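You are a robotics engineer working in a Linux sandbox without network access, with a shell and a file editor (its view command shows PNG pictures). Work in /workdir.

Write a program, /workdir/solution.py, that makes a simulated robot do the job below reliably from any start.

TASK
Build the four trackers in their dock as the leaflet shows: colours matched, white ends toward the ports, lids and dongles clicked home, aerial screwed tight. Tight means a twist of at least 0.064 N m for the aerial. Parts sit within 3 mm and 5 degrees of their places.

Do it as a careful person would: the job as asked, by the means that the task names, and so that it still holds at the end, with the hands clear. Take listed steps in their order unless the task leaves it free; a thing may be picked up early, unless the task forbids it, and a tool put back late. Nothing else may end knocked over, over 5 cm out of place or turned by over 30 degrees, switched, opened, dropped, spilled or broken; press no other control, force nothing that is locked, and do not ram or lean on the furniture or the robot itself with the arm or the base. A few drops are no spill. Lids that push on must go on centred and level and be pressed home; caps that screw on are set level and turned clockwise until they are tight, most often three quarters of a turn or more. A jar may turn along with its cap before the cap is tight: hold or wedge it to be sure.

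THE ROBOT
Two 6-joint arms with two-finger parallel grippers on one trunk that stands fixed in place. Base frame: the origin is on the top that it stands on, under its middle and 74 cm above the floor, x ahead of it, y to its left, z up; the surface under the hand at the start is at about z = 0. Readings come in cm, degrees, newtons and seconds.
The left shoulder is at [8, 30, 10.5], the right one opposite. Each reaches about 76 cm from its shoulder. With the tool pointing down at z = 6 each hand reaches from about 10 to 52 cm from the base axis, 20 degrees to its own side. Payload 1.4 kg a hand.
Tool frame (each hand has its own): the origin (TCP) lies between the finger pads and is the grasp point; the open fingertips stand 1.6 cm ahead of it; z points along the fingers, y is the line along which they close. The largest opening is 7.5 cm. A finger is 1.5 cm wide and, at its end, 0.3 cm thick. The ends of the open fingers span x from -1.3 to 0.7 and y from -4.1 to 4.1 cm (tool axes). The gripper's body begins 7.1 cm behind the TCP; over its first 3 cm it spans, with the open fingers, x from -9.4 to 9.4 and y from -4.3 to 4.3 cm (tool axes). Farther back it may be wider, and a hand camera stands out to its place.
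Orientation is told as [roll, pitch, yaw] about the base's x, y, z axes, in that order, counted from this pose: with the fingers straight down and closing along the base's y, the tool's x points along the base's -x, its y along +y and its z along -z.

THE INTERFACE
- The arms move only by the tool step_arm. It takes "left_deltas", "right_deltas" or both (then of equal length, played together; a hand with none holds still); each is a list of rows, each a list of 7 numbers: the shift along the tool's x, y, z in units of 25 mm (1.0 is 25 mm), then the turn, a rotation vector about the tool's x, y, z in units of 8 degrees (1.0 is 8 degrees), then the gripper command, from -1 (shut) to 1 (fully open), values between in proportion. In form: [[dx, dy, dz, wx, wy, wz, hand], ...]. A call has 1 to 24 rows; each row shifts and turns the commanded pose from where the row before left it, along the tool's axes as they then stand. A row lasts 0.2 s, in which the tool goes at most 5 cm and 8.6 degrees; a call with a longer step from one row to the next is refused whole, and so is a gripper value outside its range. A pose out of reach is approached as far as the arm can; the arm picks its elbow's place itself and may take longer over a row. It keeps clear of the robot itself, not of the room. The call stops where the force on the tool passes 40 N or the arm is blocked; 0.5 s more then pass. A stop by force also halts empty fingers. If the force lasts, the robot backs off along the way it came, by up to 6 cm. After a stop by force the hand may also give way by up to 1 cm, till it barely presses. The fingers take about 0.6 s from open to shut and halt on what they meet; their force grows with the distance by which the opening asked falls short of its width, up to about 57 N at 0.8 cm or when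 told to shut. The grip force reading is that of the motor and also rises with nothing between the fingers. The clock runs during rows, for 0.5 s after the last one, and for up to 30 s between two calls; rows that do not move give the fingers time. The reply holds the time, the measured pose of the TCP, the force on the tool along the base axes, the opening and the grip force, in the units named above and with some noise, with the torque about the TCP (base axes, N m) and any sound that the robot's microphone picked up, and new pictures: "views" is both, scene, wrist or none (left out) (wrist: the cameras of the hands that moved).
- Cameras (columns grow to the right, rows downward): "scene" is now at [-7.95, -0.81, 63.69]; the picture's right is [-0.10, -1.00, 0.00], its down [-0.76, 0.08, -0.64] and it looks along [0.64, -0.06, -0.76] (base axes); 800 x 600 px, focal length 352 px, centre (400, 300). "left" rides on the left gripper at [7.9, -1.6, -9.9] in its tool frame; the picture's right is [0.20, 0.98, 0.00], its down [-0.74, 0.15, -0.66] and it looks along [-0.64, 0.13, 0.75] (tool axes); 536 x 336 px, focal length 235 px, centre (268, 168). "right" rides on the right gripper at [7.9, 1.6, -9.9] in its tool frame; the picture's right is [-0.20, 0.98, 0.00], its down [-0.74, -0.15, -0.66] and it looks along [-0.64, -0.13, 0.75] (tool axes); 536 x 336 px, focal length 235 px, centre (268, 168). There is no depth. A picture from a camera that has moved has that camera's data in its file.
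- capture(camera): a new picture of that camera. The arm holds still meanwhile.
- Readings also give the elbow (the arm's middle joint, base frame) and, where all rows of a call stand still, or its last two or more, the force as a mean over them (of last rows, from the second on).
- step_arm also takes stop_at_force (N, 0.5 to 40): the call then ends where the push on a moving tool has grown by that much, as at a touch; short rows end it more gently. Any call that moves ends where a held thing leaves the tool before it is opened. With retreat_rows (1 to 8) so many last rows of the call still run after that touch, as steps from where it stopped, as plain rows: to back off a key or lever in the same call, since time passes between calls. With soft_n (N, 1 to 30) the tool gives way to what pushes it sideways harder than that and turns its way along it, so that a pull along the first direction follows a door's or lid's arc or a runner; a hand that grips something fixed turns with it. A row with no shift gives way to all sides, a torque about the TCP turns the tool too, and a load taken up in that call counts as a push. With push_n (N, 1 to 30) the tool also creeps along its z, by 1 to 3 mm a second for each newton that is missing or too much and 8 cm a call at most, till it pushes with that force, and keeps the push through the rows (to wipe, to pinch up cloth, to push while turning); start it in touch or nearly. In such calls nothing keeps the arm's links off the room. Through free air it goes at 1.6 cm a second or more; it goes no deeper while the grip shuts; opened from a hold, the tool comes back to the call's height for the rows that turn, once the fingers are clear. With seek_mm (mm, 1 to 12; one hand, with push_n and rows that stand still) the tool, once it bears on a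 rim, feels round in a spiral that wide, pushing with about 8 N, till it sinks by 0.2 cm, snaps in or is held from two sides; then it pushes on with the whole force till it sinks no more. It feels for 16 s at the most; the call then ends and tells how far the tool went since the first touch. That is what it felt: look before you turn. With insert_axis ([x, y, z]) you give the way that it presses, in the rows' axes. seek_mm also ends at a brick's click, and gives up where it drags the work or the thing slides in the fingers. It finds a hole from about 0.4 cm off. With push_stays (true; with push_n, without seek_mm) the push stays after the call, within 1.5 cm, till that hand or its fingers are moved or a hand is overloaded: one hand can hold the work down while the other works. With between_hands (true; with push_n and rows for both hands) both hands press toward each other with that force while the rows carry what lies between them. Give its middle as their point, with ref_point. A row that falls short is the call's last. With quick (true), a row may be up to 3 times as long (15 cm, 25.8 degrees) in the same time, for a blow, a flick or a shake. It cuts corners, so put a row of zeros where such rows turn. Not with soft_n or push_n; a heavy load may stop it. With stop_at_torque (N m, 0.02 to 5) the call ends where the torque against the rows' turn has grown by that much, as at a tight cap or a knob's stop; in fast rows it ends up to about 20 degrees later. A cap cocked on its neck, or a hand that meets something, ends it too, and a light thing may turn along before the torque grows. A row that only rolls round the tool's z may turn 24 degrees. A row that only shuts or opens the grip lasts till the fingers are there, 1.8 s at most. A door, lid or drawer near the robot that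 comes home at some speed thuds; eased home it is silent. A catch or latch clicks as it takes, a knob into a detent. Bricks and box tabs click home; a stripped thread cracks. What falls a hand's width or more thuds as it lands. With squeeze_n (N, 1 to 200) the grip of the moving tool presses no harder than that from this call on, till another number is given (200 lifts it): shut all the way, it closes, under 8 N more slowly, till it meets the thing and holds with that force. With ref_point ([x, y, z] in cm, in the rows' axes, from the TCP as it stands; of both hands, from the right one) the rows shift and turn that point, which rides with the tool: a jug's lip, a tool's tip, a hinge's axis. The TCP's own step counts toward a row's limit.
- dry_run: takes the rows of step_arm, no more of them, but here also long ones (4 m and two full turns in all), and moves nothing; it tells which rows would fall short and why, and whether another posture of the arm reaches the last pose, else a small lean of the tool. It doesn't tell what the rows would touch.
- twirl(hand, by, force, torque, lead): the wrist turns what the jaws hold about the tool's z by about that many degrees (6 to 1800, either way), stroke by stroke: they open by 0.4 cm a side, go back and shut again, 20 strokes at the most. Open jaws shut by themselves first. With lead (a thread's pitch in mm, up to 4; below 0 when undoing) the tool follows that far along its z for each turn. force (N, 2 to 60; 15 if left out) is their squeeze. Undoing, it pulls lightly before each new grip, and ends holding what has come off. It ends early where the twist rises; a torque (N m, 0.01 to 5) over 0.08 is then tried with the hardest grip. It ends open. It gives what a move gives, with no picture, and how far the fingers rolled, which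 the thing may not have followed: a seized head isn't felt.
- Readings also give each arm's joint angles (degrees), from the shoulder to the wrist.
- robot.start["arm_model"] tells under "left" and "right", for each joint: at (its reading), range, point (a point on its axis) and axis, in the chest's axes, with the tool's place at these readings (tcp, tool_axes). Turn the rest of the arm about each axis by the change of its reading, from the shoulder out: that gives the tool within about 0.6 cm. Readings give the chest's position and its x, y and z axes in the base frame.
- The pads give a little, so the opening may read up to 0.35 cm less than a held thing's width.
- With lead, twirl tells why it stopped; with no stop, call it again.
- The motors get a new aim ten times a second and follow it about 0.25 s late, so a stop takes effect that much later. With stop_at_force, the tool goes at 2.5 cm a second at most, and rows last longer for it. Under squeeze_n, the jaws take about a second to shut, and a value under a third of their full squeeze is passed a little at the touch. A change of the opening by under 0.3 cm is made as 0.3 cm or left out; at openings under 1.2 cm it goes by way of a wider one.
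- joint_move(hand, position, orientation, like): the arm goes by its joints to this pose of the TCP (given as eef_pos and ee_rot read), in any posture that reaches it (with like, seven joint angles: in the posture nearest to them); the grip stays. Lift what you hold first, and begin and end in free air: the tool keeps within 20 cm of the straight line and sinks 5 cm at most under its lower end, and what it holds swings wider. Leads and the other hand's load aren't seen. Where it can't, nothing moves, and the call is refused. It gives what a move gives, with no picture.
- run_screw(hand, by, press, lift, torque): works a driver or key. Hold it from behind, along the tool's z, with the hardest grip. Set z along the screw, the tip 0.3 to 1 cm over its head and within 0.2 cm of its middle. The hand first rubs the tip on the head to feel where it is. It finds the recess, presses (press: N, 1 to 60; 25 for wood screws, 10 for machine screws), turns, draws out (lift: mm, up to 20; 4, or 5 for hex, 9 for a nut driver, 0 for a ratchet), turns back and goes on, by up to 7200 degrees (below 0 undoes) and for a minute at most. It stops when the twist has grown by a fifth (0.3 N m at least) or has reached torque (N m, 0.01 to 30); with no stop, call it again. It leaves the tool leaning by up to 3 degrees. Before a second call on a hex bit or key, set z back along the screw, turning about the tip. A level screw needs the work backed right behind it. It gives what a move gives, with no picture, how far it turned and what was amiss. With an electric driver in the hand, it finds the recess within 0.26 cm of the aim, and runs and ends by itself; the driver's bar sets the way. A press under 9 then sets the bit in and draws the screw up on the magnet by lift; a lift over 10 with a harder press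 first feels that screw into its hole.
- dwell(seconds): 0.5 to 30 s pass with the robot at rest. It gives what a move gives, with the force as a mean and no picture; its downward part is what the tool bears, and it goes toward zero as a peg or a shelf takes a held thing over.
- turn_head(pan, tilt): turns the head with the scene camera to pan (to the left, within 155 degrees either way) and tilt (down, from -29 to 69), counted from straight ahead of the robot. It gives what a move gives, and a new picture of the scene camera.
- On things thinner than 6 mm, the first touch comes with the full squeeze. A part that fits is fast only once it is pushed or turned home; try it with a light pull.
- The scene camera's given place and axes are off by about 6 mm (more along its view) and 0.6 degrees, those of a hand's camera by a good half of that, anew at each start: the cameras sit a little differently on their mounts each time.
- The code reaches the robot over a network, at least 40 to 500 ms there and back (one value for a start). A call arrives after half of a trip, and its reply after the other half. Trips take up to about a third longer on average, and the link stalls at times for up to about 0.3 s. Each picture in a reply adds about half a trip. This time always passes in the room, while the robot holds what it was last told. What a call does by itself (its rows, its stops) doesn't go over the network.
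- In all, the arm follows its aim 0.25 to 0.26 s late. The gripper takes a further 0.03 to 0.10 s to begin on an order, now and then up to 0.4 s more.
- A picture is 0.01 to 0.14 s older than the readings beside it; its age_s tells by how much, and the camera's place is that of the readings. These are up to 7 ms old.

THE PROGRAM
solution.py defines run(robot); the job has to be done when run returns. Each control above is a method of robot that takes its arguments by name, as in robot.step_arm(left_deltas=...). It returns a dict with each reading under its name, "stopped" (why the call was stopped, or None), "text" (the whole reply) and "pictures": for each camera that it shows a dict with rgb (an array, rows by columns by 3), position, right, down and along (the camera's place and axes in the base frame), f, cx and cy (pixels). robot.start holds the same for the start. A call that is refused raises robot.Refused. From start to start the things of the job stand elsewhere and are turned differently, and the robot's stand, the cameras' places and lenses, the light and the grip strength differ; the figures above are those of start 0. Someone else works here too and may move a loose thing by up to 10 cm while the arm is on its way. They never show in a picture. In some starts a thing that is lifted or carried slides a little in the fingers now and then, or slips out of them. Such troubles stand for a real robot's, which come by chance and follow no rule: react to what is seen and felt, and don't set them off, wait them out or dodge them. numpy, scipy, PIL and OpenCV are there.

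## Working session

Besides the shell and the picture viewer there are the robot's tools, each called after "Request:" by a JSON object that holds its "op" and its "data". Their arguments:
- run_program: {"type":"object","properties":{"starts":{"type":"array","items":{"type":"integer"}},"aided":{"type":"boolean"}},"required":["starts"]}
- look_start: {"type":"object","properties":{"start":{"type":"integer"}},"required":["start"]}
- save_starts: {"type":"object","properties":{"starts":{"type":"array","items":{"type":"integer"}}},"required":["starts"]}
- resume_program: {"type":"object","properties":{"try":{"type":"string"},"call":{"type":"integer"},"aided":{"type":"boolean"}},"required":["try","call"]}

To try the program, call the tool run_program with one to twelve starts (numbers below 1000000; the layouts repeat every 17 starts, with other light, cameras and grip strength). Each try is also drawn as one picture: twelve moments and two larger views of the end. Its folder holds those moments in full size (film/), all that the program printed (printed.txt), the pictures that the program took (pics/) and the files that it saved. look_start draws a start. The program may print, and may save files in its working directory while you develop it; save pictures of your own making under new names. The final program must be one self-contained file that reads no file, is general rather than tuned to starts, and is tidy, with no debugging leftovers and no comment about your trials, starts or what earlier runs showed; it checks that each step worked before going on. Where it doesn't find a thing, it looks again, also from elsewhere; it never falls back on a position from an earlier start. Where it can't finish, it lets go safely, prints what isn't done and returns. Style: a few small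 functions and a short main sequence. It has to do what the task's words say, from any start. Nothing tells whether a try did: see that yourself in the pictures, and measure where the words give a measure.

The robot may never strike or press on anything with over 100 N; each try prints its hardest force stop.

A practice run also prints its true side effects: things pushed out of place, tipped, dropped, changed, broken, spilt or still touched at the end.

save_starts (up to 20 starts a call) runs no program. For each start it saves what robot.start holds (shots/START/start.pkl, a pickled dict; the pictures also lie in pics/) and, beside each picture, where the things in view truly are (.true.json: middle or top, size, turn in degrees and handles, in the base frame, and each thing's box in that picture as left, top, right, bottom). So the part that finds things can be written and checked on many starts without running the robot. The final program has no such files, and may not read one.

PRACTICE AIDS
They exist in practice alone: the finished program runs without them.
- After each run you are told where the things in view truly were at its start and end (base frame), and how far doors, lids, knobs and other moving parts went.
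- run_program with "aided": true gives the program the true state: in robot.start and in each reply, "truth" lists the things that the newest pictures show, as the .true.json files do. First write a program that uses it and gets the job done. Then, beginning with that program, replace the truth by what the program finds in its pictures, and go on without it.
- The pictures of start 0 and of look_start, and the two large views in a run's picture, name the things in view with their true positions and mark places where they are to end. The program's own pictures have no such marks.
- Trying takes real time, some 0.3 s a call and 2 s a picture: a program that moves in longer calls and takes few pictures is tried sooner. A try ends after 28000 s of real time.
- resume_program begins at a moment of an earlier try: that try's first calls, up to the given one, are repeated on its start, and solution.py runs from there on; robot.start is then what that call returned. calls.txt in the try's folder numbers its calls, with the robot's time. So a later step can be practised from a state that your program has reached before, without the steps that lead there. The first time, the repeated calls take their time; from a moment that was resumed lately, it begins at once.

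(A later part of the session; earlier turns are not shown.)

```bash
cd /workdir; cat src/1_geometry.py src/2_things.py src/3_vision.py
```

```text
"""Builds the four trackers in their dock, in the leaflet's order: aerial, shells, batteries, lids, dongles.

Lengths are in cm, angles in degrees, forces in N. Poses are 4x4 matrices in the base frame unless said otherwise.
"""
from collections import namedtuple
from itertools import product

import cv2
import numpy as np
from scipy.spatial.transform import Rotation

inv, norm = np.linalg.inv, np.linalg.norm
rng = np.random.default_rng(0)


class Trouble(Exception):
    """A step did not work as planned."""


# ---------------------------------------------------------------- Poses

def shift(x=0., y=0., z=0.):
    T = np.eye(4)
    T[:3, 3] = x, y, z
    return T


def turn(axis, degrees):
    c, s = np.cos(np.radians(degrees)), np.sin(np.radians(degrees))
    i, j = {'x': (1, 2), 'y': (2, 0), 'z': (0, 1)}[axis]
    T = np.eye(4)
    T[i, i], T[i, j], T[j, i], T[j, j] = c, -s, s, c
    return T


def frame(origin, y, z):
    """The pose with these y and z axes."""
    T = shift(*origin)
    T[:3, :3] = np.c_[np.cross(y, z), y, z]
    return T


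def pose(v):
    """The pose of a shift and a rotation vector (radians)."""
    T = shift(*v[:3])
    T[:3, :3] = cv2.Rodrigues(np.array(v[3:], float))[0]
    return T


def vector(T):
    return np.r_[T[:3, 3], Rotation.from_matrix(T[:3, :3]).as_rotvec()]


def apply(T, points):
    return np.asarray(points) @ T[:3, :3].T + T[:3, 3]


def unit(v):
    return v / np.maximum(norm(v, axis=-1, keepdims=True), 1e-9)


def yaw_of(T):
    return np.degrees(np.arctan2(T[1, 0], T[0, 0]))


def apart(A, B):
    """Distance and angle between two poses."""
    v = vector(inv(A) @ B)
    return norm(v[:3]), np.degrees(norm(v[3:]))


def about(point, R):
    return shift(*point) @ R @ shift(*-np.asarray(point, float))


def grid(*axes):
    return np.array(list(product(*axes)), float)


CORNERS = grid(*[(-1, 1)] * 3)


# ---------------------------------------------------------------- The robot's build

SIDE = {'left': 1, 'right': -1}
UPPER, FORE, BEND = 26.4, np.hypot(24.5, 6), np.degrees(np.arctan2(6, 24.5))
LIMITS = np.array([[-140, -88, BEND + 8, -88, 10, -118], [165, 118, 175, 88, 170, 118]])
STIFFNESS = np.array([80, 80, 80, 10, 10, 10.])  # N m per radian
FRICTION = np.array([.24, .55, .35, .27, .4, .35])  # how far each joint trails its command
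PARK = np.array([0, -25, 76, 65, 90, 0.])
DOWN, TIP, PAD = turn('y', 180), shift(0, 0, 1.55), shift(0, 0, 1.2)
MOUNT = {'left': shift(7.93, -1.655, -9.91) @ turn('x', -10) @ turn('y', -40) @ turn('z', 74.56),
         'right': shift(7.91, 1.655, -9.97) @ turn('x', 10) @ turn('y', -40) @ turn('z', 105.3)}
# A finger's corners in the tool frame, with y counted from its pad.
FINGER = np.array([[.69, .01, 1.547], [.619, .296, 1.481], [.642, .751, -1.172], [.649, 3.061, -6.719],
                   [-.61, -.024, 1.459], [-8.391, .381, -6.885], [.92, .3, -6.7]])


def links(side, q):
    """The frames of the six joints and of the tool."""
    frames = [shift(6, 30 * side, 10.5) @ turn('z', -side * q[0])]
    for offset, axis, angle in (((2, 0, 0), 'y', q[1]), ((0, 0, UPPER), 'y', q[2]), ((-6, 0, 24.5), 'y', q[3]),
                                ((0, 0, 7.4), 'x', side * (90 - q[4])), ((0, 0, 0), 'z', -side * q[5])):
        step = turn(axis, angle)
        step[:3, 3] = offset
        frames.append(frames[-1] @ step)
    return frames + [frames[-1] @ shift(4.4, 0, 16.63)]


def joints(side, T):
    """The joint angles that give this tool pose; out of reach they break LIMITS."""
    wrist = apply(T, [-4.4, 0, -16.63]) - [6, 30 * side, 10.5]
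    swing = np.degrees(np.arctan2(wrist[1], wrist[0]))
    L = turn('z', -swing) @ T
    pitch, lean = np.degrees(np.arctan2(L[0, 2], L[2, 2])) % 360, -np.degrees(np.arcsin(np.clip(L[1, 2], -1, 1)))
    r = np.hypot(*wrist[:2]) - 2 - 7.4 * np.sin(np.radians(pitch))
    z = wrist[2] - 7.4 * np.cos(np.radians(pitch))
    bend = np.arccos(np.clip((r * r + z * z - UPPER ** 2 - FORE ** 2) / (2 * UPPER * FORE), -1, 1))
    shoulder = np.degrees(np.arctan2(r, z) - np.arctan2(FORE * np.sin(bend), UPPER + FORE * np.cos(bend)))
    elbow = np.degrees(bend) + BEND
    roll = yaw_of(turn('x', -lean) @ turn('y', -pitch) @ L)
    return np.array([-side * swing, shoulder, elbow, pitch - shoulder - elbow, 90 - side * lean, -side * roll])


def slack(q):
    """How far a posture is from the joints' limits, and from having the wrist over the base."""
    radius = 2 + np.sin(np.radians(np.cumsum(q[1:4]) - [0, BEND, 0])) @ [UPPER, FORE, 7.4]
    return min((q - LIMITS[0]).min(), (LIMITS[1] - q).min(), 3 * (radius - 4))


def wind_up(side, q, force, point):
    """How far the soft joints must be commanded beyond q to exert a force at a point."""
    F = links(side, q)
    axes = np.array([-side * F[0][:3, 2], F[1][:3, 1], F[2][:3, 1], F[3][:3, 1], -side * F[4][:3, 0], -side * F[5][:3, 2]])
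    levers = (point - np.array([f[:3, 3] for f in F[:6]])) / 100
    return np.degrees((axes * np.cross(levers, force)).sum(1) / STIFFNESS)


def hand_balls(name):
    """Balls (x, y, z, radius, direction in which they open) that stand for a shut hand."""
    balls = []
    for z in (1.45, .7, -.2, -1.2, -2.2, -3.1, -4, -4.9, -5.8, -6.7, -9):
        back, thick = np.interp(-z, [-1.5, 3.1, 4.9], [-.6, -4.9, -8.4]), np.interp(-z, [-1.5, 1.17, 6.7], [.3, .75, 3.06])
        r = np.interp(-z, [-1.5, 7], [.1, .45])
        for x, y, s in product(np.linspace(back + r, .7 - r, 3 + int(-back / 1.4)), np.linspace(r, thick - r, 2 + (z < -3)), (1, -1)):
            balls.append([x, s * y, z, r, s])
    balls += [[*p, .5, 0] for p in grid(np.linspace(-9.4, 1, 7), np.linspace(-4.3, 4.3, 6), [-7.2])]
    balls += [[*p, .5, 0] for p in grid([-9.4, -4.2, 1], [-4.3, 0, 4.3], [-10])]
    camera = apply(MOUNT[name], [0, 0, -1])
    balls += [[*p, 1.2, 0] for p in np.linspace([-2, 0, -11], camera, 7)] + [[*camera, 2.5, 0]]
    return np.array(balls + [[-4.4, 0, z, 3.8, 0] for z in (-12, -15, -18)])


def block(T, half, radius=0.):
    """An obstacle: a box, grown by a radius."""
    return np.r_[T[:3, :3].ravel(), T[:3, 3], half, radius]


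def capsule(a, b, radius):
    a, b = np.array(a, float), np.array(b, float)
    z = unit(b - a)
    return block(frame((a + b) / 2, unit(np.cross(z, [.6, .8, .01])), z), [0, 0, norm(b - a) / 2], radius)


def distances(points, blocks):
    """From each point to each obstacle, as an array of obstacles by points."""
    local = (points - blocks[:, None, 9:12]) @ blocks[:, :9].reshape(-1, 3, 3)
    return norm(np.maximum(abs(local) - blocks[:, None, 12:15], 0), axis=2) - blocks[:, 15:]


def outline(obstacle):
    """Points whose hull holds an obstacle."""
    corners = CORNERS * obstacle[12:15] @ obstacle[:9].reshape(3, 3).T + obstacle[9:12]
    return (corners[:, None] + obstacle[15] * unit(grid(*[(-1, 0, 1)] * 3))).reshape(-1, 3)


FOOT = {name: capsule([6, 30 * side, 0], [6, 30 * side, 10.5], 6.7) for name, side in SIDE.items()}
STAND = [capsule([0, 0, 4], [-16, 0, 58], 4.4), capsule([0, 0, 0], [0, 0, 4], 6.2),
         *(block(shift(6, 30 * side, .4), [3.8, 10.2, .5]) for side in (1, -1))]
# What the robot itself keeps its hands out of, to within about half a centimetre.
KEEP_OUT = [*STAND[:2], *(capsule([6, 30 * side, 0], [6, 30 * side, 8.9], 6) for side in (1, -1)),
            *(block(shift(6.2, 30 * side, 4.3), [1.2, 8.7, 0], 2.5) for side in (1, -1))]


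# ---------------------------------------------------------------- What the things look like

class Prism:
    """An upright prism with rounded corners: 'solid', a 'hole' in those before it, or 'paint' on them."""

    def __init__(self, kind, colour, centre, half, z0, z1, corner=0.):
        self.kind, self.colour = kind, np.array(colour, float)
        steps = np.linspace(0, np.pi / 2, 6 if corner > .35 else 3)
        angles = (np.arange(4)[:, None] * np.pi / 2 + steps).ravel()
        signs = np.repeat([[1, 1], [-1, 1], [-1, -1], [1, -1]], len(steps), 0)
        ring = centre + signs * (np.array(half) - corner) + corner * np.c_[np.cos(angles), np.sin(angles)]
        ring = ring[norm(ring - np.roll(ring, 1, 0), axis=1) > 1e-6]
        after = np.roll(ring, -1, 0)
        out = unit((after - ring)[:, ::-1] * [1, -1])
        self.normals = np.vstack([np.c_[out, np.zeros(len(out))], [0, 0, 1], [0, 0, -1]])
        self.offsets = np.r_[(out * ring).sum(1), z1, -z0]
        self.lines = [(np.r_[a, z1], np.r_[b, z1]) for a, b in zip(ring, after)]
        if kind != 'paint':
            self.lines += [(np.r_[a, z0], np.r_[b, z0]) for a, b in zip(ring, after)]
            self.lines += [(np.r_[a, z0], np.r_[a, z1]) for a in ring]

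    def span(self, eye, rays):
        """Where rays enter and leave the prism."""
        slope = rays @ self.normals.T
        t = (self.offsets - self.normals @ eye) / np.where(abs(slope) < 1e-9, 1e-9, slope)
        return np.where(slope < 0, t, -1e9).max(1), np.where(slope < 0, 1e9, t).min(1)


class Model:
    def __init__(self, half, *prisms):
        self.half, self.prisms = np.array(half), prisms
        samples = []
        for a, b in (line for prism in prisms for line in prism.lines):
            length = norm(b - a)
            n = int(min(length / .22 + .5, 6 + length))
            samples += [(a + (i + .5) / n * (b - a), (b - a) / length) for i in range(n)]
        self.points, self.tangents = np.array(samples).transpose(1, 0, 2)

    def cast(self, T, eye, rays):
        """The depth and the colour that rays meet."""
        eye, rays = apply(inv(T), eye), rays @ T[:3, :3]
        depth, colour = np.full(len(rays), 1e6), np.ones((len(rays), 3))
        for prism in self.prisms:
            enter, leave = prism.span(eye, rays)
            if prism.kind == 'solid':
                hit = (0 < enter) & (enter < np.minimum(leave, depth))
            else:
                hit = (enter <= depth + 1e-3) & (depth - 1e-3 <= leave)
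            depth[hit] = {'solid': enter, 'hole': leave, 'paint': depth}[prism.kind][hit]
            colour[hit] = prism.colour
        return depth, colour


def paint(colour, centre, half, z, corner=0.):
    return Prism('paint', colour, centre, half, z - .01, z, corner)


def rod(colour, radius, z0, z1):
    return Prism('solid', colour, (0, 0), (radius, radius), z0, z1, radius)


# Colours are relative to the table's.
HUES = {'red': (.78, .2, .2), 'yellow': (1.02, .8, .19), 'green': (.19, .6, .31), 'blue': (.2, .35, .84)}
WHITE, GREY, BLACK, WOOD = (1.06, 1.08, 1.14), (.62, .68, .78), (.19, .2, .22), (.78, .57, .35)
BAYS = {'red': -10.5, 'yellow': -3.5, 'green': 3.5, 'blue': 10.5}
DOCK_TOP, BAY_Y, PORT_Y = 2.5, -2.2, 4.4


def dock_model():
    """The dock's origin is the middle of its top."""
    prisms = [Prism('solid', GREY, (0, 0), (14.46, 6.485), -DOCK_TOP, 0, .5)]
    for colour, x in BAYS.items():
        prisms += [paint(HUES[colour], (x + s * 1.425, PORT_Y), (.37, 1.195), 0) for s in (-1, 1)]
        prisms += [paint(HUES[colour], (x, -5.9), (2.19, .39), 0), paint(WHITE, (x, 1.345), (.815, .267), 0),
                   Prism('hole', BLACK, (x, PORT_Y), (.625, .254), -1, 0), Prism('hole', GREY, (x, BAY_Y), (2.25, 3.04), -.5, 0)]
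    return Model((14.46, 6.485, DOCK_TOP), *prisms)


def part_model(kind, colour):
    """A part's origin is the middle of its box; white ends are toward +y, a dongle's plug toward -z."""
    hue = np.array(HUES.get(colour, BLACK))
    if kind == 'shell':
        return Model((2.18, 2.99, .925), Prism('solid', hue, (0, 0), (2.18, 2.99), -.925, .565, .3),
                     Prism('solid', hue, (0, 0), (1.83, 2.66), .565, .925, .2),
                     Prism('hole', hue * .6, (0, -.2), (1.555, 2.07), 0, .925),
                     paint(WHITE, (0, 2.265), (1.225, .3), .925), paint((.12, .29, .18), (0, -.2), (1.19, 1.7), 0))
    if kind == 'battery':
        return Model((1.48, 1.98, .785), Prism('solid', (.26, .27, .3), (0, -.44), (1.48, 1.54), -.785, .785),
                     Prism('solid', WHITE, (0, 1.54), (1.48, .44), -.785, .785),
                     paint((.42, .43, .46), (0, -.4), (1.05, .8), .785))
    if kind == 'lid':
        return Model((2.18, 2.98, .705), Prism('solid', BLACK, (0, 0), (2.18, 2.98), -.705, .705, .3),
                     Prism('hole', BLACK, (0, 0), (1.9, 2.7), -.705, .4),
                     paint((.33, .35, .41), (0, 0), (1.12, 1.12), .705, 1.12), paint(WHITE, (0, 0), (.33, .33), .705, .33))
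    if kind == 'dongle':
        return Model((.89, .59, 2.2), Prism('solid', hue, (0, 0), (.88, .58), -.98, 2.08, .2),
                     Prism('solid', hue, (0, 0), (.76, .46), -1.1, 2.2, .14),
                     Prism('solid', (.62, .64, .68), (0, 0), (.59, .21), -2.2, -1.1))
    if kind == 'aerial':
        return Model((.76, .76, 4.25), rod((.62, .42, .12), .79, -4.25, -3.25), rod(BLACK, .75, -3.25, .35),
                     rod(BLACK, .5, .35, 2.25), rod(BLACK, .44, 2.25, 4.1))
    return Model((4.65, 7.2, .9), Prism('solid', WOOD, (-2.85, 0), (1.8, 7.2), -.9, .9),
                 Prism('solid', WOOD, (1.8, 0), (2.85, 2), -.9, -.4),
                 *(Prism('hole', BLACK, (-2.85, y), (.65, .28), 0, .9) for y in (-5.4, -1.8, 1.8, 5.4)))


DOCK = dock_model()
STOCK = {('rack', None): 1, ('aerial', None): 1, ('lid', None): 4, ('battery', None): 4,
         **{(kind, colour): 1 for kind in ('shell', 'dongle') for colour in HUES}}
MODELS = {name: part_model(*name) for name in STOCK}
# A held dongle is fitted by its body alone: from behind, its plug just mirrors the table.
HELD = {name: Model(model.half, *model.prisms[:2 if name[0] == 'dongle' else None]) for name, model in MODELS.items()}
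AERIAL, SOCKET = ('aerial', None), shift(2.65, 0, 3.95)  # where it stands in the rack
SLIM, PRINTED = ('aerial', 'dongle'), ('battery', 'lid')
Seat = namedtuple('Seat', [
    'y', 'z',  # the part's place in the dock
    'rest', 'rim',  # how far over its place it rests unpressed, and first meets a rim
    'corner',  # the corner of its foot that finds the rim; below zero, from outside
    'grip', 'spare',  # how far over its foot the fingertips go, and how far they open to let go
    'push', 'turns'])  # the least push that clicks it home, and the turns that leave it the same
SEATS = {'aerial': Seat(PORT_Y, 4.25, .28, 1, (0, 0), 2, 2, 0, range(0, 360, 45)),
         'shell': Seat(BAY_Y, .425, 0, .5, (2.18, 2.99), .8, .7, 0, [0]),
         'battery': Seat(BAY_Y - .2, 1.285, 0, .85, (1.48, 1.98), 1, .7, 0, [0]),
         'lid': Seat(BAY_Y, 1.8, .1, .3, (-1.9, -2.7), .5, .7, 22, [0, 180]),
         'dongle': Seat(PORT_Y, 1.3, .55, .9, (.6, .22), 3.5, .35, 16, [0, 180])}
# The leaflet's board (origin: the middle of its foot; y runs up it): patches of ink and of blank paper.
BOARD = turn('x', 60)
INK = np.vstack([grid(np.linspace(-18.5, .5, 8), [28.5]), grid([-17.5, -15, -12.5, 3, 5, 7, 13, 15, 17], [18.7]),
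                 grid([-17.5, -15, -12.5, 3, 5.5, 8, 13, 15.5, 18], [5.9])])
PAPER = np.vstack([grid([5, 9, 13, 17], [28.5]), grid([-17, -13, -7, -3, 3, 7, 13, 17], [1.8, 14.6]),
< truncated lines 315-585 >
...                  for s in (-1, 1) for a, b, *span in lines for t in np.linspace(*span)]).transpose(1, 0, 2)

    def edges_at(T):
        across = unit(shot.pixels(apply(T, points + .01 * tangents)) - shot.pixels(apply(T, points)))[:, ::-1] * [1, -1]
        return apply(T, points), across, np.full((len(points), 3), .25)
    T, quality, _ = fit(shot, edges_at, inv(MOUNT[name]), doubt(.2, .2, .45, .18, .18, .18), np.eye(4))
    return inv(T), quality


# ---------------------------------------------------------------- Finding things anywhere in a picture

CELL = .2
PLAN = np.stack(np.meshgrid(np.arange(-26, 82, CELL), np.arange(-86, 86, CELL), [0.], indexing='ij'), -1)[:, :, 0]
PALETTE = {**HUES, 'wood': WOOD, 'dark': (.3, .3, .33), 'table': (1, 1, 1), 'shade': (.72, .72, .72), 'tan': (1, .88, .7)}
BARE = list(PALETTE).index('table')  # this colour and those after it are the table's


class PlanView:
    """A picture laid flat on a level plane, with each cell named after the nearest colour of the palette.

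    Nothing counts behind the `hidden` bodies; around the `dull` ones, only the parts' hues do.
    """

    def __init__(self, shot, height, hidden=(), dull=(), region=True):
        self.shot, self.points = shot, PLAN + [0, 0, height]
        uv, ahead = shot.pixels(self.points), (self.points - shot.T[:3, 3]) @ shot.T[:3, 2] > 1
        self.free = (sample(shot.without(hidden), uv) > .99) & ahead & region
        self.tint, self.label = np.zeros(PLAN.shape, np.float32), np.full(PLAN.shape[:2], -1)
        self.tint[self.free] = seen = tint(sample(shot.rgb, uv)[self.free])
        shades = tint(np.array(list(PALETTE.values())))
        self.label[self.free] = ((shades ** 2).sum(1) - 2 * seen @ shades.T).argmin(1)
        self.free &= (sample(shot.without(dull), uv) > .99) | (self.label < len(HUES))
        self.label[~self.free] = -1

    def blobs(self, colour, least, most):
        """The cells of each patch of a colour whose area lies between these bounds."""
        mask = cv2.morphologyEx(np.uint8(self.label == list(PALETTE).index(colour)), cv2.MORPH_OPEN, np.ones((2, 2)))
        _, index, stats, _ = cv2.connectedComponentsWithStats(cv2.morphologyEx(mask, cv2.MORPH_CLOSE, np.ones((3, 3))))
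        return [np.argwhere(index[i:i + h, j:j + w] == n) + [i, j]
                for n, (j, i, w, h, area) in enumerate(stats) if n and least < area * CELL ** 2 < most]

    def draw(self, model, T, border=1):
        """How a model would show: the first cell of its window, which cells it covers, and their tints."""
        eye, corners = self.shot.T[:3, 3], apply(T, CORNERS * model.half)
        flat = eye + (corners - eye) * ((self.points[0, 0, 2] - eye[2]) / np.minimum(corners[:, 2:] - eye[2], -3))
        cells = np.clip((flat - PLAN[0, 0])[:, :2] / CELL, border, np.array(PLAN.shape[:2]) - border - 2).astype(int)
        first, last = cells.min(0) - border, cells.max(0) + border + 2
        points = self.points[first[0]:last[0], first[1]:last[1]]
        depth, colour = model.cast(T, eye, unit(points.reshape(-1, 3) - eye))
        covered = (depth < 1e5).reshape(points.shape[:2])
        return first, covered, tint(colour * .9).reshape(points.shape) * covered[..., None]

    def window(self, first, size):
        return slice(first[0], first[0] + size[0]), slice(first[1], first[1] + size[1])

    def background(self, window):
        bare = self.tint[window][self.label[window] >= BARE]
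        return np.median(bare, 0) if len(bare) else np.zeros(3)

    def match(self, model, T, cells):
        """Slides a model over a patch: gives how much of the picture it explains at best, and its pose there."""
        first, covered, tints = self.draw(model, T)
        play = np.maximum((np.ptp(cells, axis=0) - covered.shape) // 2, 0) + 9
        start = np.maximum(first - play, 0)
        window = self.window(start, covered.shape + 2 * play)
        picture = np.dstack([self.tint[window] - self.background(window), np.ones_like(self.free[window])])
        template = np.dstack([2 * tints, -(tints ** 2).sum(2)])
        gain = cv2.matchTemplate(np.float32(picture * self.free[window][..., None]), np.float32(template), cv2.TM_CCORR)
        best = np.unravel_index(gain.argmax(), gain.shape)
        return gain.max(), shift(*(start + best - first) * CELL) @ T

    def erase(self, model, T):
        first, covered, _ = self.draw(model, T, 3)
        window, near = self.window(first, covered.shape), cv2.dilate(np.uint8(covered), np.ones((5, 5))) > 0
        self.free[window][near], self.label[window][near] = False, -1


def explain(view, cells, names, tumbled):
    """The thing, out of these, that explains a patch best."""
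    eye, middle = view.shot.T[:3, 3], view.points[tuple(cells.T)].mean(0)
    found = []
    for name in names:
        for unusual, rest in enumerate(resting_poses(name)[:None if tumbled else 1 + (name[0] == 'dongle')]):
            place = eye + (middle - eye) * (rest[2, 3] - eye[2]) / (middle[2] - eye[2])
            yaws = range(0, {'rack': 360, 'aerial': 1 if rest[2, 2] > .9 else 360}.get(name[0], 180), 18)
            tries = [view.match(MODELS[name], shift(*place[:2]) @ turn('z', yaw) @ rest, cells) for yaw in yaws]
            found.append((*max(tries, key=lambda t: t[0]), name, unusual))
    best = max(gain for gain, *_ in found)
    things = [(recognise(view.shot, name, T, doubt(.25, .25, .12, .7, .7, 5)), unusual)
              for gain, T, name, unusual in found if gain > .85 * best]
    return max(things, key=lambda pair: pair[0].quality - .15 * bool(pair[1]), default=[None])[0]


def find_things(view, known=(), tumbled=False):
    """The loose things on the table, other than the known ones."""
    for thing in known:
        view.erase(thing.model, thing.T)
    searches = [('wood', 12, 110, [('rack', None)])]
    searches += [(colour, 7, 60, [('shell', colour), ('dongle', colour)]) for colour in HUES]
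    searches += [('dark', 4, 110, [('lid', None), ('battery', None), ('aerial', None)])] * 2
    searches += [(colour, 1.5, 14, [('dongle', colour)]) for colour in HUES]
    things, tried = [], set()
    for colour, least, most, names in searches:
        for cells in view.blobs(colour, least, most):
            if (key := (*cells[0], len(cells))) not in tried and view.free[tuple(cells.T)].mean() > .6:
                tried.add(key)
                thing = explain(view, cells, names, tumbled)
                if thing and thing.quality > .45:
                    things.append(thing)
                    view.erase(thing.model, thing.T)
    return things


def find_dock(shot):
    """Takes each coloured patch for one of the dock's marks, at every heading. Gives a pose and its merit."""
    view = PlanView(shot, DOCK_TOP)
    marks = {colour: [(x, -5.9), (x - 1.425, PORT_Y), (x + 1.425, PORT_Y)] for colour, x in BAYS.items()}
    probes = [(p, HUES[colour]) for colour in BAYS for p in marks[colour] + [(BAYS[colour] + s, -5.9) for s in (-1.4, 1.4)]]
    probes += [(p, GREY) for p in product((-13.6, -7, 0, 7, 13.6), (-5.7, 2))]
    points, wanted = np.array([p for p, _ in probes]), tint(np.array([c for _, c in probes]))
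    turns = np.array([turn('z', yaw)[:2, :2].T for yaw in np.arange(0, 360, 1.5)])
    best = np.eye(4), 0.
    for colour in BAYS:
        for cells, mark in product(view.blobs(colour, .6, 8), marks[colour]):
            middle = PLAN[tuple(cells.T)].mean(0)[:2]
            seen = sample(view.tint, (((points - mark) @ turns + middle - PLAN[0, 0, :2]) / CELL)[..., ::-1])
            merit = np.exp(-(norm(seen - wanted, axis=2) / .4) ** 2).mean(1)
            if merit.max() > best[1]:
                best = shift(*middle, DOCK_TOP) @ turn('z', 1.5 * merit.argmax()) @ shift(*-np.array(mark)), merit.max()
    return best


def find_leaflet(shot):
    """Searches for the leaflet's pattern of ink. Gives the pose of its foot (y points away) and its merit."""
    light = cv2.GaussianBlur(np.log(shot.rgb.mean(2) + .1), (0, 0), 2.5)
    points = apply(BOARD, np.pad(np.vstack([INK, PAPER]), ((0, 0), (0, 1))))
    pattern = unit(np.r_[np.full(len(INK), -1 / len(INK)), np.full(len(PAPER), 1 / len(PAPER))])
    tries = grid(np.arange(14, 68, 1.5), np.arange(-48, 48, 1.5), np.arange(-156, -23, 4))
    for step in (.5, .15, 0):
        merit = np.zeros(len(tries))
        for yaw in np.unique(tries[:, 2]):
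            these = tries[:, 2] == yaw
            uv = shot.pixels(apply(turn('z', yaw), points) + (tries[these] * [1, 1, 0])[:, None])
            seen, free = sample(light, uv), sample(shot.free, uv)
            seen = (seen - (seen * free).sum(1, keepdims=True) / (free.sum(1, keepdims=True) + 1e-6)) * free
            merit[these] = seen @ pattern / np.hypot(norm(seen, axis=1), .4)
        best = tries[merit.argmax()]
        tries = best + grid(*[range(-5, 6)] * 3) * [step, step, 2.5 * step]
    return shift(*best[:2]) @ turn('z', best[2]), merit.max()


# ---------------------------------------------------------------- Finding a fallen part, however it lies

FACES = np.array([np.eye(4), DOWN, *(turn(axis, angle) for axis in 'yx' for angle in (90, -90))])


def skin(model):
    """Points spread over a model's faces, the same with its hollows filled in, their outward areas and their tints."""
    step, patches = np.sqrt(model.half @ np.roll(model.half, 1)) / 5, []
    filled = Model(model.half, *(prism for prism in model.prisms if prism.kind == 'solid'))
    for R in FACES:
        half = abs(R[:2, :3]) @ model.half
        counts = np.ceil(2 * half / step)
        rays = unit(grid(*[(2 * np.arange(n) + 1 - n) / n * h for n, h in zip(counts, half)], [-1000]))
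        (depth, colour), (outer, _) = (body.cast(R, [0, 0, 1000], rays) for body in (model, filled))
        points = [apply(inv(R), [0, 0, 1000] + rays * d[:, None]) for d in (depth, outer)]
        areas = np.tile(R[2, :3] * np.prod(2 * half / counts), (len(rays), 1))
        patches.append(np.array([*points, areas, tint(.9 * colour)])[:, depth < 1e5])
    return np.hstack(patches)


class Evidence:
    """Tells how much of what a known scene leaves unexplained in a picture a part would explain."""

    def __init__(self, shot, scene, tints):
        self.shot, seen = shot, tint(shot.rgb[::2, ::2])
        depth, colour = render(scene, shot.T[:3, 3], shot.rays(2 * grid(*map(range, seen.shape[:2]))[:, ::-1]))
        misfit = lambda tints: np.minimum(norm(seen - tints, axis=2), .4) ** 2
        unexplained = misfit(tint(.9 * colour).reshape(seen.shape))
        too_wide = cv2.morphologyEx(np.uint8(unexplained > .1), cv2.MORPH_OPEN, np.ones((55, 55)))  # the floor, for one
        tints, self.which = np.unique(tints, axis=0, return_inverse=True)
        self.gains = np.float32(np.hstack([(unexplained - misfit(t)) * shot.free[::2, ::2] * (1 - too_wide) for t in tints]))
        self.depth = np.float32(depth.reshape(seen.shape[:2]))

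    def gain(self, points, areas):
        sights, uv = points - self.shot.T[:3, 3], self.shot.pixels(points) / 2
        distance, inside = norm(sights, axis=2), abs(2 * uv[..., 0] / self.depth.shape[1] - 1) < 1
        area = np.maximum(-(areas * sights).sum(2), 0) / distance * inside * (distance < sample(self.depth, uv) + .5)
        return (sample(self.gains, uv + np.outer(self.which, [self.depth.shape[1], 0])) * area).sum(1)


def search_pose(shots, scene, model, near):
    """Climbs by random steps, from many poses resting on the scene around a point, to the one that explains the pictures best."""
    points, outer, areas, tints = skin(model)
    views, rays = [Evidence(shot, scene, tints) for shot in shots], unit(grid(*[np.arange(-22, 22, .25)] * 2, [-1000]))
    relief = np.maximum(1000 + rays[:, 2] * render(scene, near + [0, 0, 1000], rays)[0], 0)
    relief = cv2.erode(np.float32(relief).reshape(176, 176).T, np.ones((3, 3)))

    def merit(rotations, places):
        """A pose is lifted out of the scene; floating and leaning count against it, the more with nothing to lean on."""
        turned, hull, facing = (vectors @ rotations.transpose(0, 2, 1) for vectors in (points, outer, areas))
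        ground = sample(relief, 4 * (1.3 * turned + (places - near + 22)[:, None])[..., :2]).max(1) < .1
        rest = (sample(relief, 4 * (turned + (places - near + 22)[:, None])[..., :2]) - turned[..., 2]).max(1)
        places[:, 2] = np.maximum(places[:, 2], rest)
        gain = sum(view.gain(hull + places[:, None], facing) for view in views)
        lean = np.minimum(np.arccos(abs(rotations[:, 2]).max(1).clip(0, 1)) / .1, 1)
        return gain * (1 - (.01 + .15 * ground) * lean - .04 * np.minimum(places[:, 2] - rest, 2))

    def yawed(faces):
        return Rotation.from_rotvec(np.outer(rng.uniform(0, 2 * np.pi, len(faces)), [0, 0, 1])).as_matrix() @ FACES[faces, :3, :3]

    places, chains = near + grid(*[np.arange(-15, 15.1, .5)] * 2, [0]), np.arange(120)
    places = places[np.argsort(-merit(yawed(rng.integers(0, 6, len(places))), places))[rng.integers(0, 40, len(chains))]]
    rotations = yawed(chains % 6)
    for scale in np.geomspace(1, .04, 50):
        steps = scale * rng.normal(size=(len(chains), 12, 6)) * [.8, .8, .8, .3, .3, .5] * (np.arange(12) > 0)[:, None]
        steps[..., 3:5] *= (chains >= 36)[:, None, None]  # the first chains stay level
        turns = Rotation.from_rotvec(steps[..., 3:].reshape(-1, 3)).as_matrix().reshape(-1, 12, 3, 3)
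        rotations, places = (turns @ rotations[:, None]).reshape(-1, 3, 3), (places[:, None] + steps[..., :3]).reshape(-1, 3)
        gains = merit(rotations, places).reshape(-1, 12)
        kept = np.argsort(-gains.max(1))[:int(20 + 200 * scale)]
        best = 12 * kept + gains[kept].argmax(1)
        rotations, places, chains = rotations[best], places[best], chains[kept]
    return frame(places[0], *rotations[0].T[1:]), gains.max() / len(shots) / np.prod(model.half) ** (2 / 3)


def fallen(shots, scene, name, near):
    """The part of this name that lies somewhere around a point on the table, if the pictures show it."""
    model = MODELS[name]
    T, merit = search_pose(shots, scene, model, near)
    poses = [T @ twin for twin in twins(name[0])]
    T = poses[sum(merits(shot, model, poses, scene) for shot in shots).argmax()]
    if name[0] in PRINTED and sum(right_way_up(shot, model, T) for shot in shots) < 0:
        T = T @ DOWN
    if name == AERIAL and T[2, 2] < .7:
        T = frame(T[:3, 3], unit(np.cross([0, 0, 1], T[:3, 2])), T[:3, 2])
    thing, standing = Thing(name, T, .7), name[0] in SLIM and T[2, 2] > .98
    level = thing.levelled()
    lying = T @ inv(level)
    thing.perched = not standing and (lying[2, 2] < .99 or T[2, 3] > level[2, 3] + .4)
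    if not thing.perched:
        thing.T = shift(*T[:2, 3], lying[2, 3] * standing) @ turn('z', yaw_of(lying)) @ level
    agreed = max(fit_model(shot, model, thing.T, doubt(.3, .3, .2, 2, 2, 3), scene)[1] for shot in shots)
    return thing if merit > .1 and agreed > .5 else None
```

```bash
cd /workdir; sed -n 128,181p src/2_things.py; sed -n 1,225p src/3_vision.py
```

```text
INK = np.vstack([grid(np.linspace(-18.5, .5, 8), [28.5]), grid([-17.5, -15, -12.5, 3, 5, 7, 13, 15, 17], [18.7]),
                 grid([-17.5, -15, -12.5, 3, 5.5, 8, 13, 15.5, 18], [5.9])])
PAPER = np.vstack([grid([5, 9, 13, 17], [28.5]), grid([-17, -13, -7, -3, 3, 7, 13, 17], [1.8, 14.6]),
                   grid([-17, -13, -7, -3, 3, 7, 13, 17], [22.8]), grid([3, 7, 13, 17], [10])])


def place_of(kind, colour):
    """Where a part belongs, in the dock's frame."""
    return shift(BAYS.get(colour, 0), SEATS[kind].y, SEATS[kind].z)


def twins(kind):
    """Turns of a part that a picture hardly tells apart."""
    if kind == 'battery':
        return [about([0, -.44, 0], turn('z', yaw)) for yaw in (0, 90, 180, 270)]
    return [np.eye(4)] + {'dongle': [about([0, 0, .55], DOWN)], 'shell': [turn('z', 180)]}.get(kind, [])


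class Thing:
    def __init__(self, name, T, quality=1.):
        self.name, self.kind, self.model, self.T, self.quality = name, name[0], MODELS[name], T, quality
        self.perched = False  # it has fallen on top of something

    def upset(self):
        """Tells if it has to be turned over before it can be fitted."""
        return self.T[2, 2] < (-.7 if self.kind == 'dongle' else .7)

    def levelled(self):
        """Its pose when set down at the origin on the face that is lowest now."""
        up = self.T[2, :3]
        axis = np.eye(3)[abs(up).argmax()] * np.sign(up[abs(up).argmax()])
        return shift(z=abs(axis) @ self.model.half) @ inv(frame([0, 0, 0], np.roll(axis, 1), axis))

    def overlaps(self, other):
        same_sort = (self.kind == 'rack') == (other.kind == 'rack')
        return same_sort and norm(self.T[:2, 3] - other.T[:2, 3]) < .85 * (self.model.half[0] + other.model.half[0])

    def blocks(self):
        T = self.T
        if self.kind == 'aerial':
            return [block(T @ shift(0, 0, -1.9), [0, 0, 1.9], .78), block(T @ shift(0, 0, 2), [0, 0, 1.8], .46)]
        if self.kind == 'rack':
            return [block(T @ shift(-2.85), [1.8, 7.2, .9]), block(T @ shift(1.8, 0, -.65), [2.85, 2, .25])]
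        return [block(T, self.model.half)]


def resting_poses(name):
    """The ways in which a thing may lie on the table, before it is turned about the vertical; the usual one first."""
    half = MODELS[name].half
    upright, on_side = shift(z=half[2]), shift(z=half[0]) @ turn('y', 90)
    return {'dongle': [shift(z=half[1]) @ turn('x', 90), on_side, upright], 'aerial': [shift(z=.6) @ upright, on_side],
            'rack': [upright]}.get(name[0], [upright, upright @ DOWN, on_side, on_side @ DOWN])


# ---------------------------------------------------------------- Fitting a model to a picture

def tone(rgb):
    """Colour with its brightness played down, so that shading counts for less than paint."""
    return rgb - .6 * rgb.mean(-1, keepdims=True)


def tint(rgb):
    """Colour as saturation plus a little log brightness; the table's is zero."""
    light = rgb.mean(-1, keepdims=True)
    return (rgb - light) / (light + .12) + .25 * np.log(light + .05)


def sample(image, uv):
    if not uv.size:
        return np.zeros(uv.shape[:-1] + image.shape[2:])
    flat = uv.reshape(-1, uv.shape[-2], 2).astype(np.float32)
    return cv2.remap(image, flat, None, cv2.INTER_LINEAR).reshape(uv.shape[:-1] + image.shape[2:])


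class Shot:
    """A picture, balanced on the table's colour, with its camera's pose and a mask of what the robot leaves free."""

    def __init__(self, picture, camera, hidden=()):
        self.camera, self.T = camera, camera()
        self.f, self.centre = picture['f'], np.array([picture['cx'], picture['cy']]) - .5
        rgb = picture['rgb'].astype(np.float32)
        self.free = np.zeros(rgb.shape[:2], np.float32)
        self.free[3:-3, 3:-3] = 1
        self.free = self.without(hidden)
        few = rgb[::4, ::4][self.free[::4, ::4] > 0]
        pale = few[few.min(1) >= min(.74, np.median(few.min(1) / (few.max(1) + 1))) * few.max(1)]
        self.rgb = rgb / np.median(pale[pale.sum(1) >= np.percentile(pale.sum(1), 55)], 0)
        self.tone = tone(self.rgb)

    def pixels(self, points):
        p = apply(inv(self.T), points)
        return p[..., :2] / np.maximum(p[..., 2:], .5) * self.f + self.centre

    def rays(self, uv):
        return unit(np.c_[(uv - self.centre) / self.f, np.ones(len(uv))]) @ self.T[:3, :3].T

    def shows(self, points):
        """The share of these points that is in view."""
        return np.mean(sample(self.free, self.pixels(points)[None])[0] * (apply(inv(self.T), points)[:, 2] > 1))

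    def without(self, bodies):
        """The free mask, less the hulls of these sets of points."""
        free = self.free.copy()
        for points in bodies:
            points = points[apply(inv(self.T), points)[:, 2] > .5]
            if len(points):
                hull = cv2.convexHull(self.pixels(points).round().astype(np.int32))
                cv2.fillConvexPoly(free, hull, 0)
                cv2.polylines(free, [hull], True, 0, 5)
        return free


def render(scene, eye, rays):
    depth, colour = np.full(len(rays), 1e5), np.ones((len(rays), 3))
    for model, T in scene:
        d, c = model.cast(T, eye, rays)
        colour[d < depth], depth = c[d < depth], np.minimum(d, depth)
    return depth, colour


def expected_edges(shot, model, T, others):
    """The model's points that should show as edges, their normals in the picture, and the steps in tone there."""
    eye, points = shot.T[:3, 3], apply(T, model.points)
    uv = shot.pixels(points)
    keep = sample(shot.free, uv[None])[0] > .99
    uv, points = uv[keep], points[keep]
    across = unit(shot.pixels(points + .01 * model.tangents[keep] @ T[:3, :3].T) - uv)[:, ::-1] * [1, -1]
    offsets = np.array([-1.4, -.05, .05, 1.4])[:, None, None]
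    depth, colour = render([(model, T), *others], eye, shot.rays((uv + offsets * across).reshape(-1, 2)))
    depth, colour = depth.reshape(4, len(uv)), tone(colour).reshape(4, len(uv), 3)
    step = colour[2] - colour[1]
    size = norm(step, axis=1)
    good = ((abs(depth[1:3].min(0) - norm(points - eye, axis=1)) < .08) & (size > .19)
            & (norm(colour[3] - colour[0] - step, axis=1) < .3 * size))
    return points[good], across[good], step[good]


def find_edges(shot, uv, across, step, reach):
    """Looks across each expected edge for its step; gives where that lies, and whether it was found."""
    s = np.arange(-reach - 1.25, reach + 1.26, .25)
    line = uv[:, None] + s[:, None] * across[:, None]
    profile = sum(sample(shot.tone, line + k * across[:, None, ::-1] * [1, -1]) for k in (-1, 0, 1)) / 3
    change, s, size = profile[:, 8:] - profile[:, :-8], s[4:-4], norm(step, axis=1)
    rise = (change * unit(step)[:, None]).sum(2)
    merit = np.minimum(rise, size[:, None]) + .1 * rise - .5 * np.sqrt(np.maximum((change ** 2).sum(2) - rise ** 2, 0))
    peak = (rise[:, 1:-1] >= rise[:, 2:]) & (rise[:, 1:-1] > rise[:, :-2]) & (sample(shot.free, line)[:, 5:-5] > .99)
    k, i = np.arange(len(uv)), np.where(peak, merit[:, 1:-1] * (1 - .4 * (s[1:-1] / reach) ** 2), -1).argmax(1) + 1
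    window = np.clip(i[:, None] + np.arange(-4, 5), 0, len(s) - 1)
    weight = np.maximum(rise[k[:, None], window] - .6 * rise[k, i][:, None], 1e-9)
    offset = (weight * s[window]).sum(1) / weight.sum(1)
    return uv + offset[:, None] * across, peak[k, i - 1] & (merit[k, i] > .02 + .12 * size)


def doubt(*spread):
    """The covariance of a pose that may be off by so many cm along, and so many degrees about, its axes."""
    return np.diag(np.r_[spread[:3], np.radians(spread[3:])] ** 2)


def sweep(shot, edges, pivot, covariance):
    """Tries many random moves about a pivot, ever finer; gives the pivot's pose that meets the edges best."""
    points, across, step = (a[::1 + len(a) // 150] for a in edges)
    points, root, best = apply(inv(pivot), points), np.linalg.cholesky(covariance), np.zeros(6)
    for scale, gap, count in ((1.2, 3.5, 2000), (.35, 2.2, 700), (.12, 1.5, 300)):
        draws = np.vstack([best, best + scale * rng.normal(size=(count, 6))])
        moves = draws @ root.T
        moved = points @ Rotation.from_rotvec(moves[:, 3:]).as_matrix().transpose(0, 2, 1) + moves[:, None, :3]
        uv = shot.pixels(apply(pivot, moved))
        change = sample(shot.tone, uv + gap * across) - sample(shot.tone, uv - gap * across)
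        merit = np.maximum(1 - norm(change - .85 * step, axis=2) / norm(step, axis=1), 0) * sample(shot.free, uv)
        best = draws[(merit.mean(1) - .002 * (draws ** 2).sum(1)).argmax()]
    return pivot @ pose(root @ best)


def fit(shot, edges_at, T, covariance, pivot=None):
    """Fits a pose near T to the edges in a picture. The covariance is that of the pivot, a frame fixed to it.

    Gives the pose, the share of edges that agree, and the information about the pivot's pose.
    """
    prior = shift(*T[:3, 3]) if pivot is None else pivot
    pivot, offset, firmness = prior, inv(prior) @ T, inv(covariance)
    for reach in (0, 3.5, 2, 1.5):
        edges = edges_at(pivot @ offset)
        if len(edges[0]) < 6:
            return T, 0., np.zeros((6, 6))
        if not reach:
            pivot = sweep(shot, edges, pivot, covariance)
            continue
        points, across = apply(inv(pivot), edges[0]), edges[1]
        target, found = find_edges(shot, shot.pixels(edges[0]), across, edges[2], reach)
        for scale in np.geomspace(reach / 2, max(.4, reach / 6), 5):
            to_camera = inv(shot.T) @ pivot
            p = apply(to_camera, points)
            miss = ((shot.pixels(apply(pivot, points)) - target) * across).sum(1)
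            pull = np.c_[across, -(across * p[:, :2]).sum(1) / p[:, 2]] * shot.f / p[:, 2:] @ to_camera[:3, :3]
            J = np.c_[pull, np.cross(points, pull)]
            weight = found / (1 + (miss / scale) ** 2) ** 2 / (2 * scale) ** 2
            information = J.T * weight @ J
            gradient = J.T @ (weight * miss) + firmness @ vector(inv(prior) @ pivot)
            pivot = pivot @ pose(-np.linalg.solve(information + firmness, gradient))
    return pivot @ offset, np.mean(found & (abs(miss) < .8)), information


def fit_model(shot, model, T, covariance, others=(), pivot=None):
    return fit(shot, lambda T: expected_edges(shot, model, T, others), T, covariance, pivot)


def resemblance(seen, colour, strictness=1):
    """From 1 down to 0. Pale colours are told by their tinge, since a shadow changes their brightness."""
    light = np.array([seen.mean(), colour.mean()]) + .1
    tinge = (np.array([seen, colour]) + .1) / light[:, None] - 1
    off = strictness * norm(tinge[0] - tinge[1]) / (.03 + .04 / light[1] + .4 * norm(tinge[1]))
    return 1 / (1 + off ** 2 + (np.log(light[0] / light[1]) / .6) ** 2)


def likeness(shot, model, T):
    """How well the colours of a model's upper faces agree with the picture; small marks count for more than their area."""
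    above, eye = T[:3, 3] + [0, 0, 1000], shot.T[:3, 3]
    rays = unit(grid(*[np.linspace(-1, 1, 41) * norm(model.half)] * 2, [-1000]))
    depth, colour = model.cast(T, above, rays)
    patches = np.float32(colour.sum(1) * (depth < 1e5)).reshape(41, 41)
    inner = (cv2.morphologyEx(patches, cv2.MORPH_GRADIENT, np.ones((3, 3))).ravel() == 0) & (depth < 1e5)
    points, colour = above + rays[inner] * depth[inner, None], colour[inner]
    uv = shot.pixels(points)[None]
    free = sample(shot.free, uv)[0] > .99
    shown = free & (abs(model.cast(T, eye, unit(points - eye))[0] - norm(points - eye, axis=1)) < .05)
    seen, patches = sample(shot.rgb, uv)[0], [shown & (colour == c).all(1) for c in np.unique(colour[shown], axis=0)]
    marks = [resemblance(np.median(seen[patch], 0), colour[patch][0]) for patch in patches]
    return np.average(marks, weights=np.sqrt(np.sum(patches, 1))) * min(1, .3 + free.mean()) if marks else 0.


def merits(shot, model, poses, others=()):
    """How well each of several poses explains the patches of a picture in which they differ."""
    corners = np.vstack([shot.pixels(apply(T, CORNERS * model.half)) for T in poses])
    uv = grid(*np.linspace(corners.min(0) - 5, corners.max(0) + 5, 60).T)
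    uv, area = uv[sample(shot.free, uv[None])[0] > .99], np.prod(uv[61] - uv[0])
    seen, merit = sample(shot.rgb, uv[None])[0], np.zeros(len(poses))
    colours = np.stack([render([(model, T), *others], shot.T[:3, 3], shot.rays(uv))[1] for T in poses], 1)
    bare = (colours == 1).all((1, 2)) & (seen.min(1) > .75 * seen.max(1))
    table = np.median(seen[bare], 0) if bare.any() else 1
    for patch in np.unique(colours, axis=0):
        here = seen[(colours == patch).all((1, 2))]
        typical = np.median(here, 0) / table
        marks = np.log([resemblance(typical, colour, 2.2) for colour in patch])
        marks -= 8 * np.minimum(norm(tint(typical) - tint(patch), axis=1), .6) ** 2
        merit += marks * len(here) / (len(here) + 40 / area)
    return merit


def recognise(shot, name, T, covariance, others=(), margin=.3):
    """Fits a thing near T, and turns it round if that explains the picture better by a margin."""
    model = MODELS[name]
    T, agreed, _ = fit_model(shot, model, T, covariance, others)
    poses = [T @ twin for twin in twins(name[0])]
    merit = merits(shot, model, poses, others) if agreed and len(poses) > 1 else [0]
    if max(merit) > merit[0] + margin:
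        T, agreed, _ = fit_model(shot, model, poses[np.argmax(merit)], doubt(.15, .15, .12, .7, .7, 3), others)
    return Thing(name, T, np.sqrt(agreed) * likeness(shot, model, T))


def right_way_up(shot, model, T):
    """Only a part's top bears print: above 0 if the face in view agrees with that, below 0 if not, 0 if neither shows."""
    facing = unit(shot.T[:3, 3] - T[:3, 3]) @ T[:3, 2]
    points = apply(T, grid(np.linspace(-.9, .9, 19), np.linspace(-1.1, .5, 17), [np.sign(facing) * model.half[2]]))
    contrast = np.log(sample(shot.rgb, shot.pixels(points)[None])[0].mean(1) + .1).std()
    return facing * (min(contrast, .24) - .12) * (abs(facing) > .35 and shot.shows(points) > .95)


def camera_mount(picture, name):
    """The hand camera's pose on the tool, from the outline of the open fingers."""
    shot = Shot(picture, shift)
    lines = [(1, 2, .1, .9, 8), (2, 3, .1, .55, 8), (4, 0, .3, .7, 3), (5, 4, .4, .94, 12), (0, 1, .5, .5, 1)]
    points, tangents = np.array([((FINGER[a] + t * (FINGER[b] - FINGER[a]) + [0, 3.75, 0]) * [1, s, 1],
                                  (FINGER[b] - FINGER[a]) * [s, 1, s])
                                 for s in (-1, 1) for a, b, *span in lines for t in np.linspace(*span)]).transpose(1, 0, 2)

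    def edges_at(T):
        across = unit(shot.pixels(apply(T, points + .01 * tangents)) - shot.pixels(apply(T, points)))[:, ::-1] * [1, -1]
        return apply(T, points), across, np.full((len(points), 3), .25)
    T, quality, _ = fit(shot, edges_at, inv(MOUNT[name]), doubt(.2, .2, .45, .18, .18, .18), np.eye(4))
```

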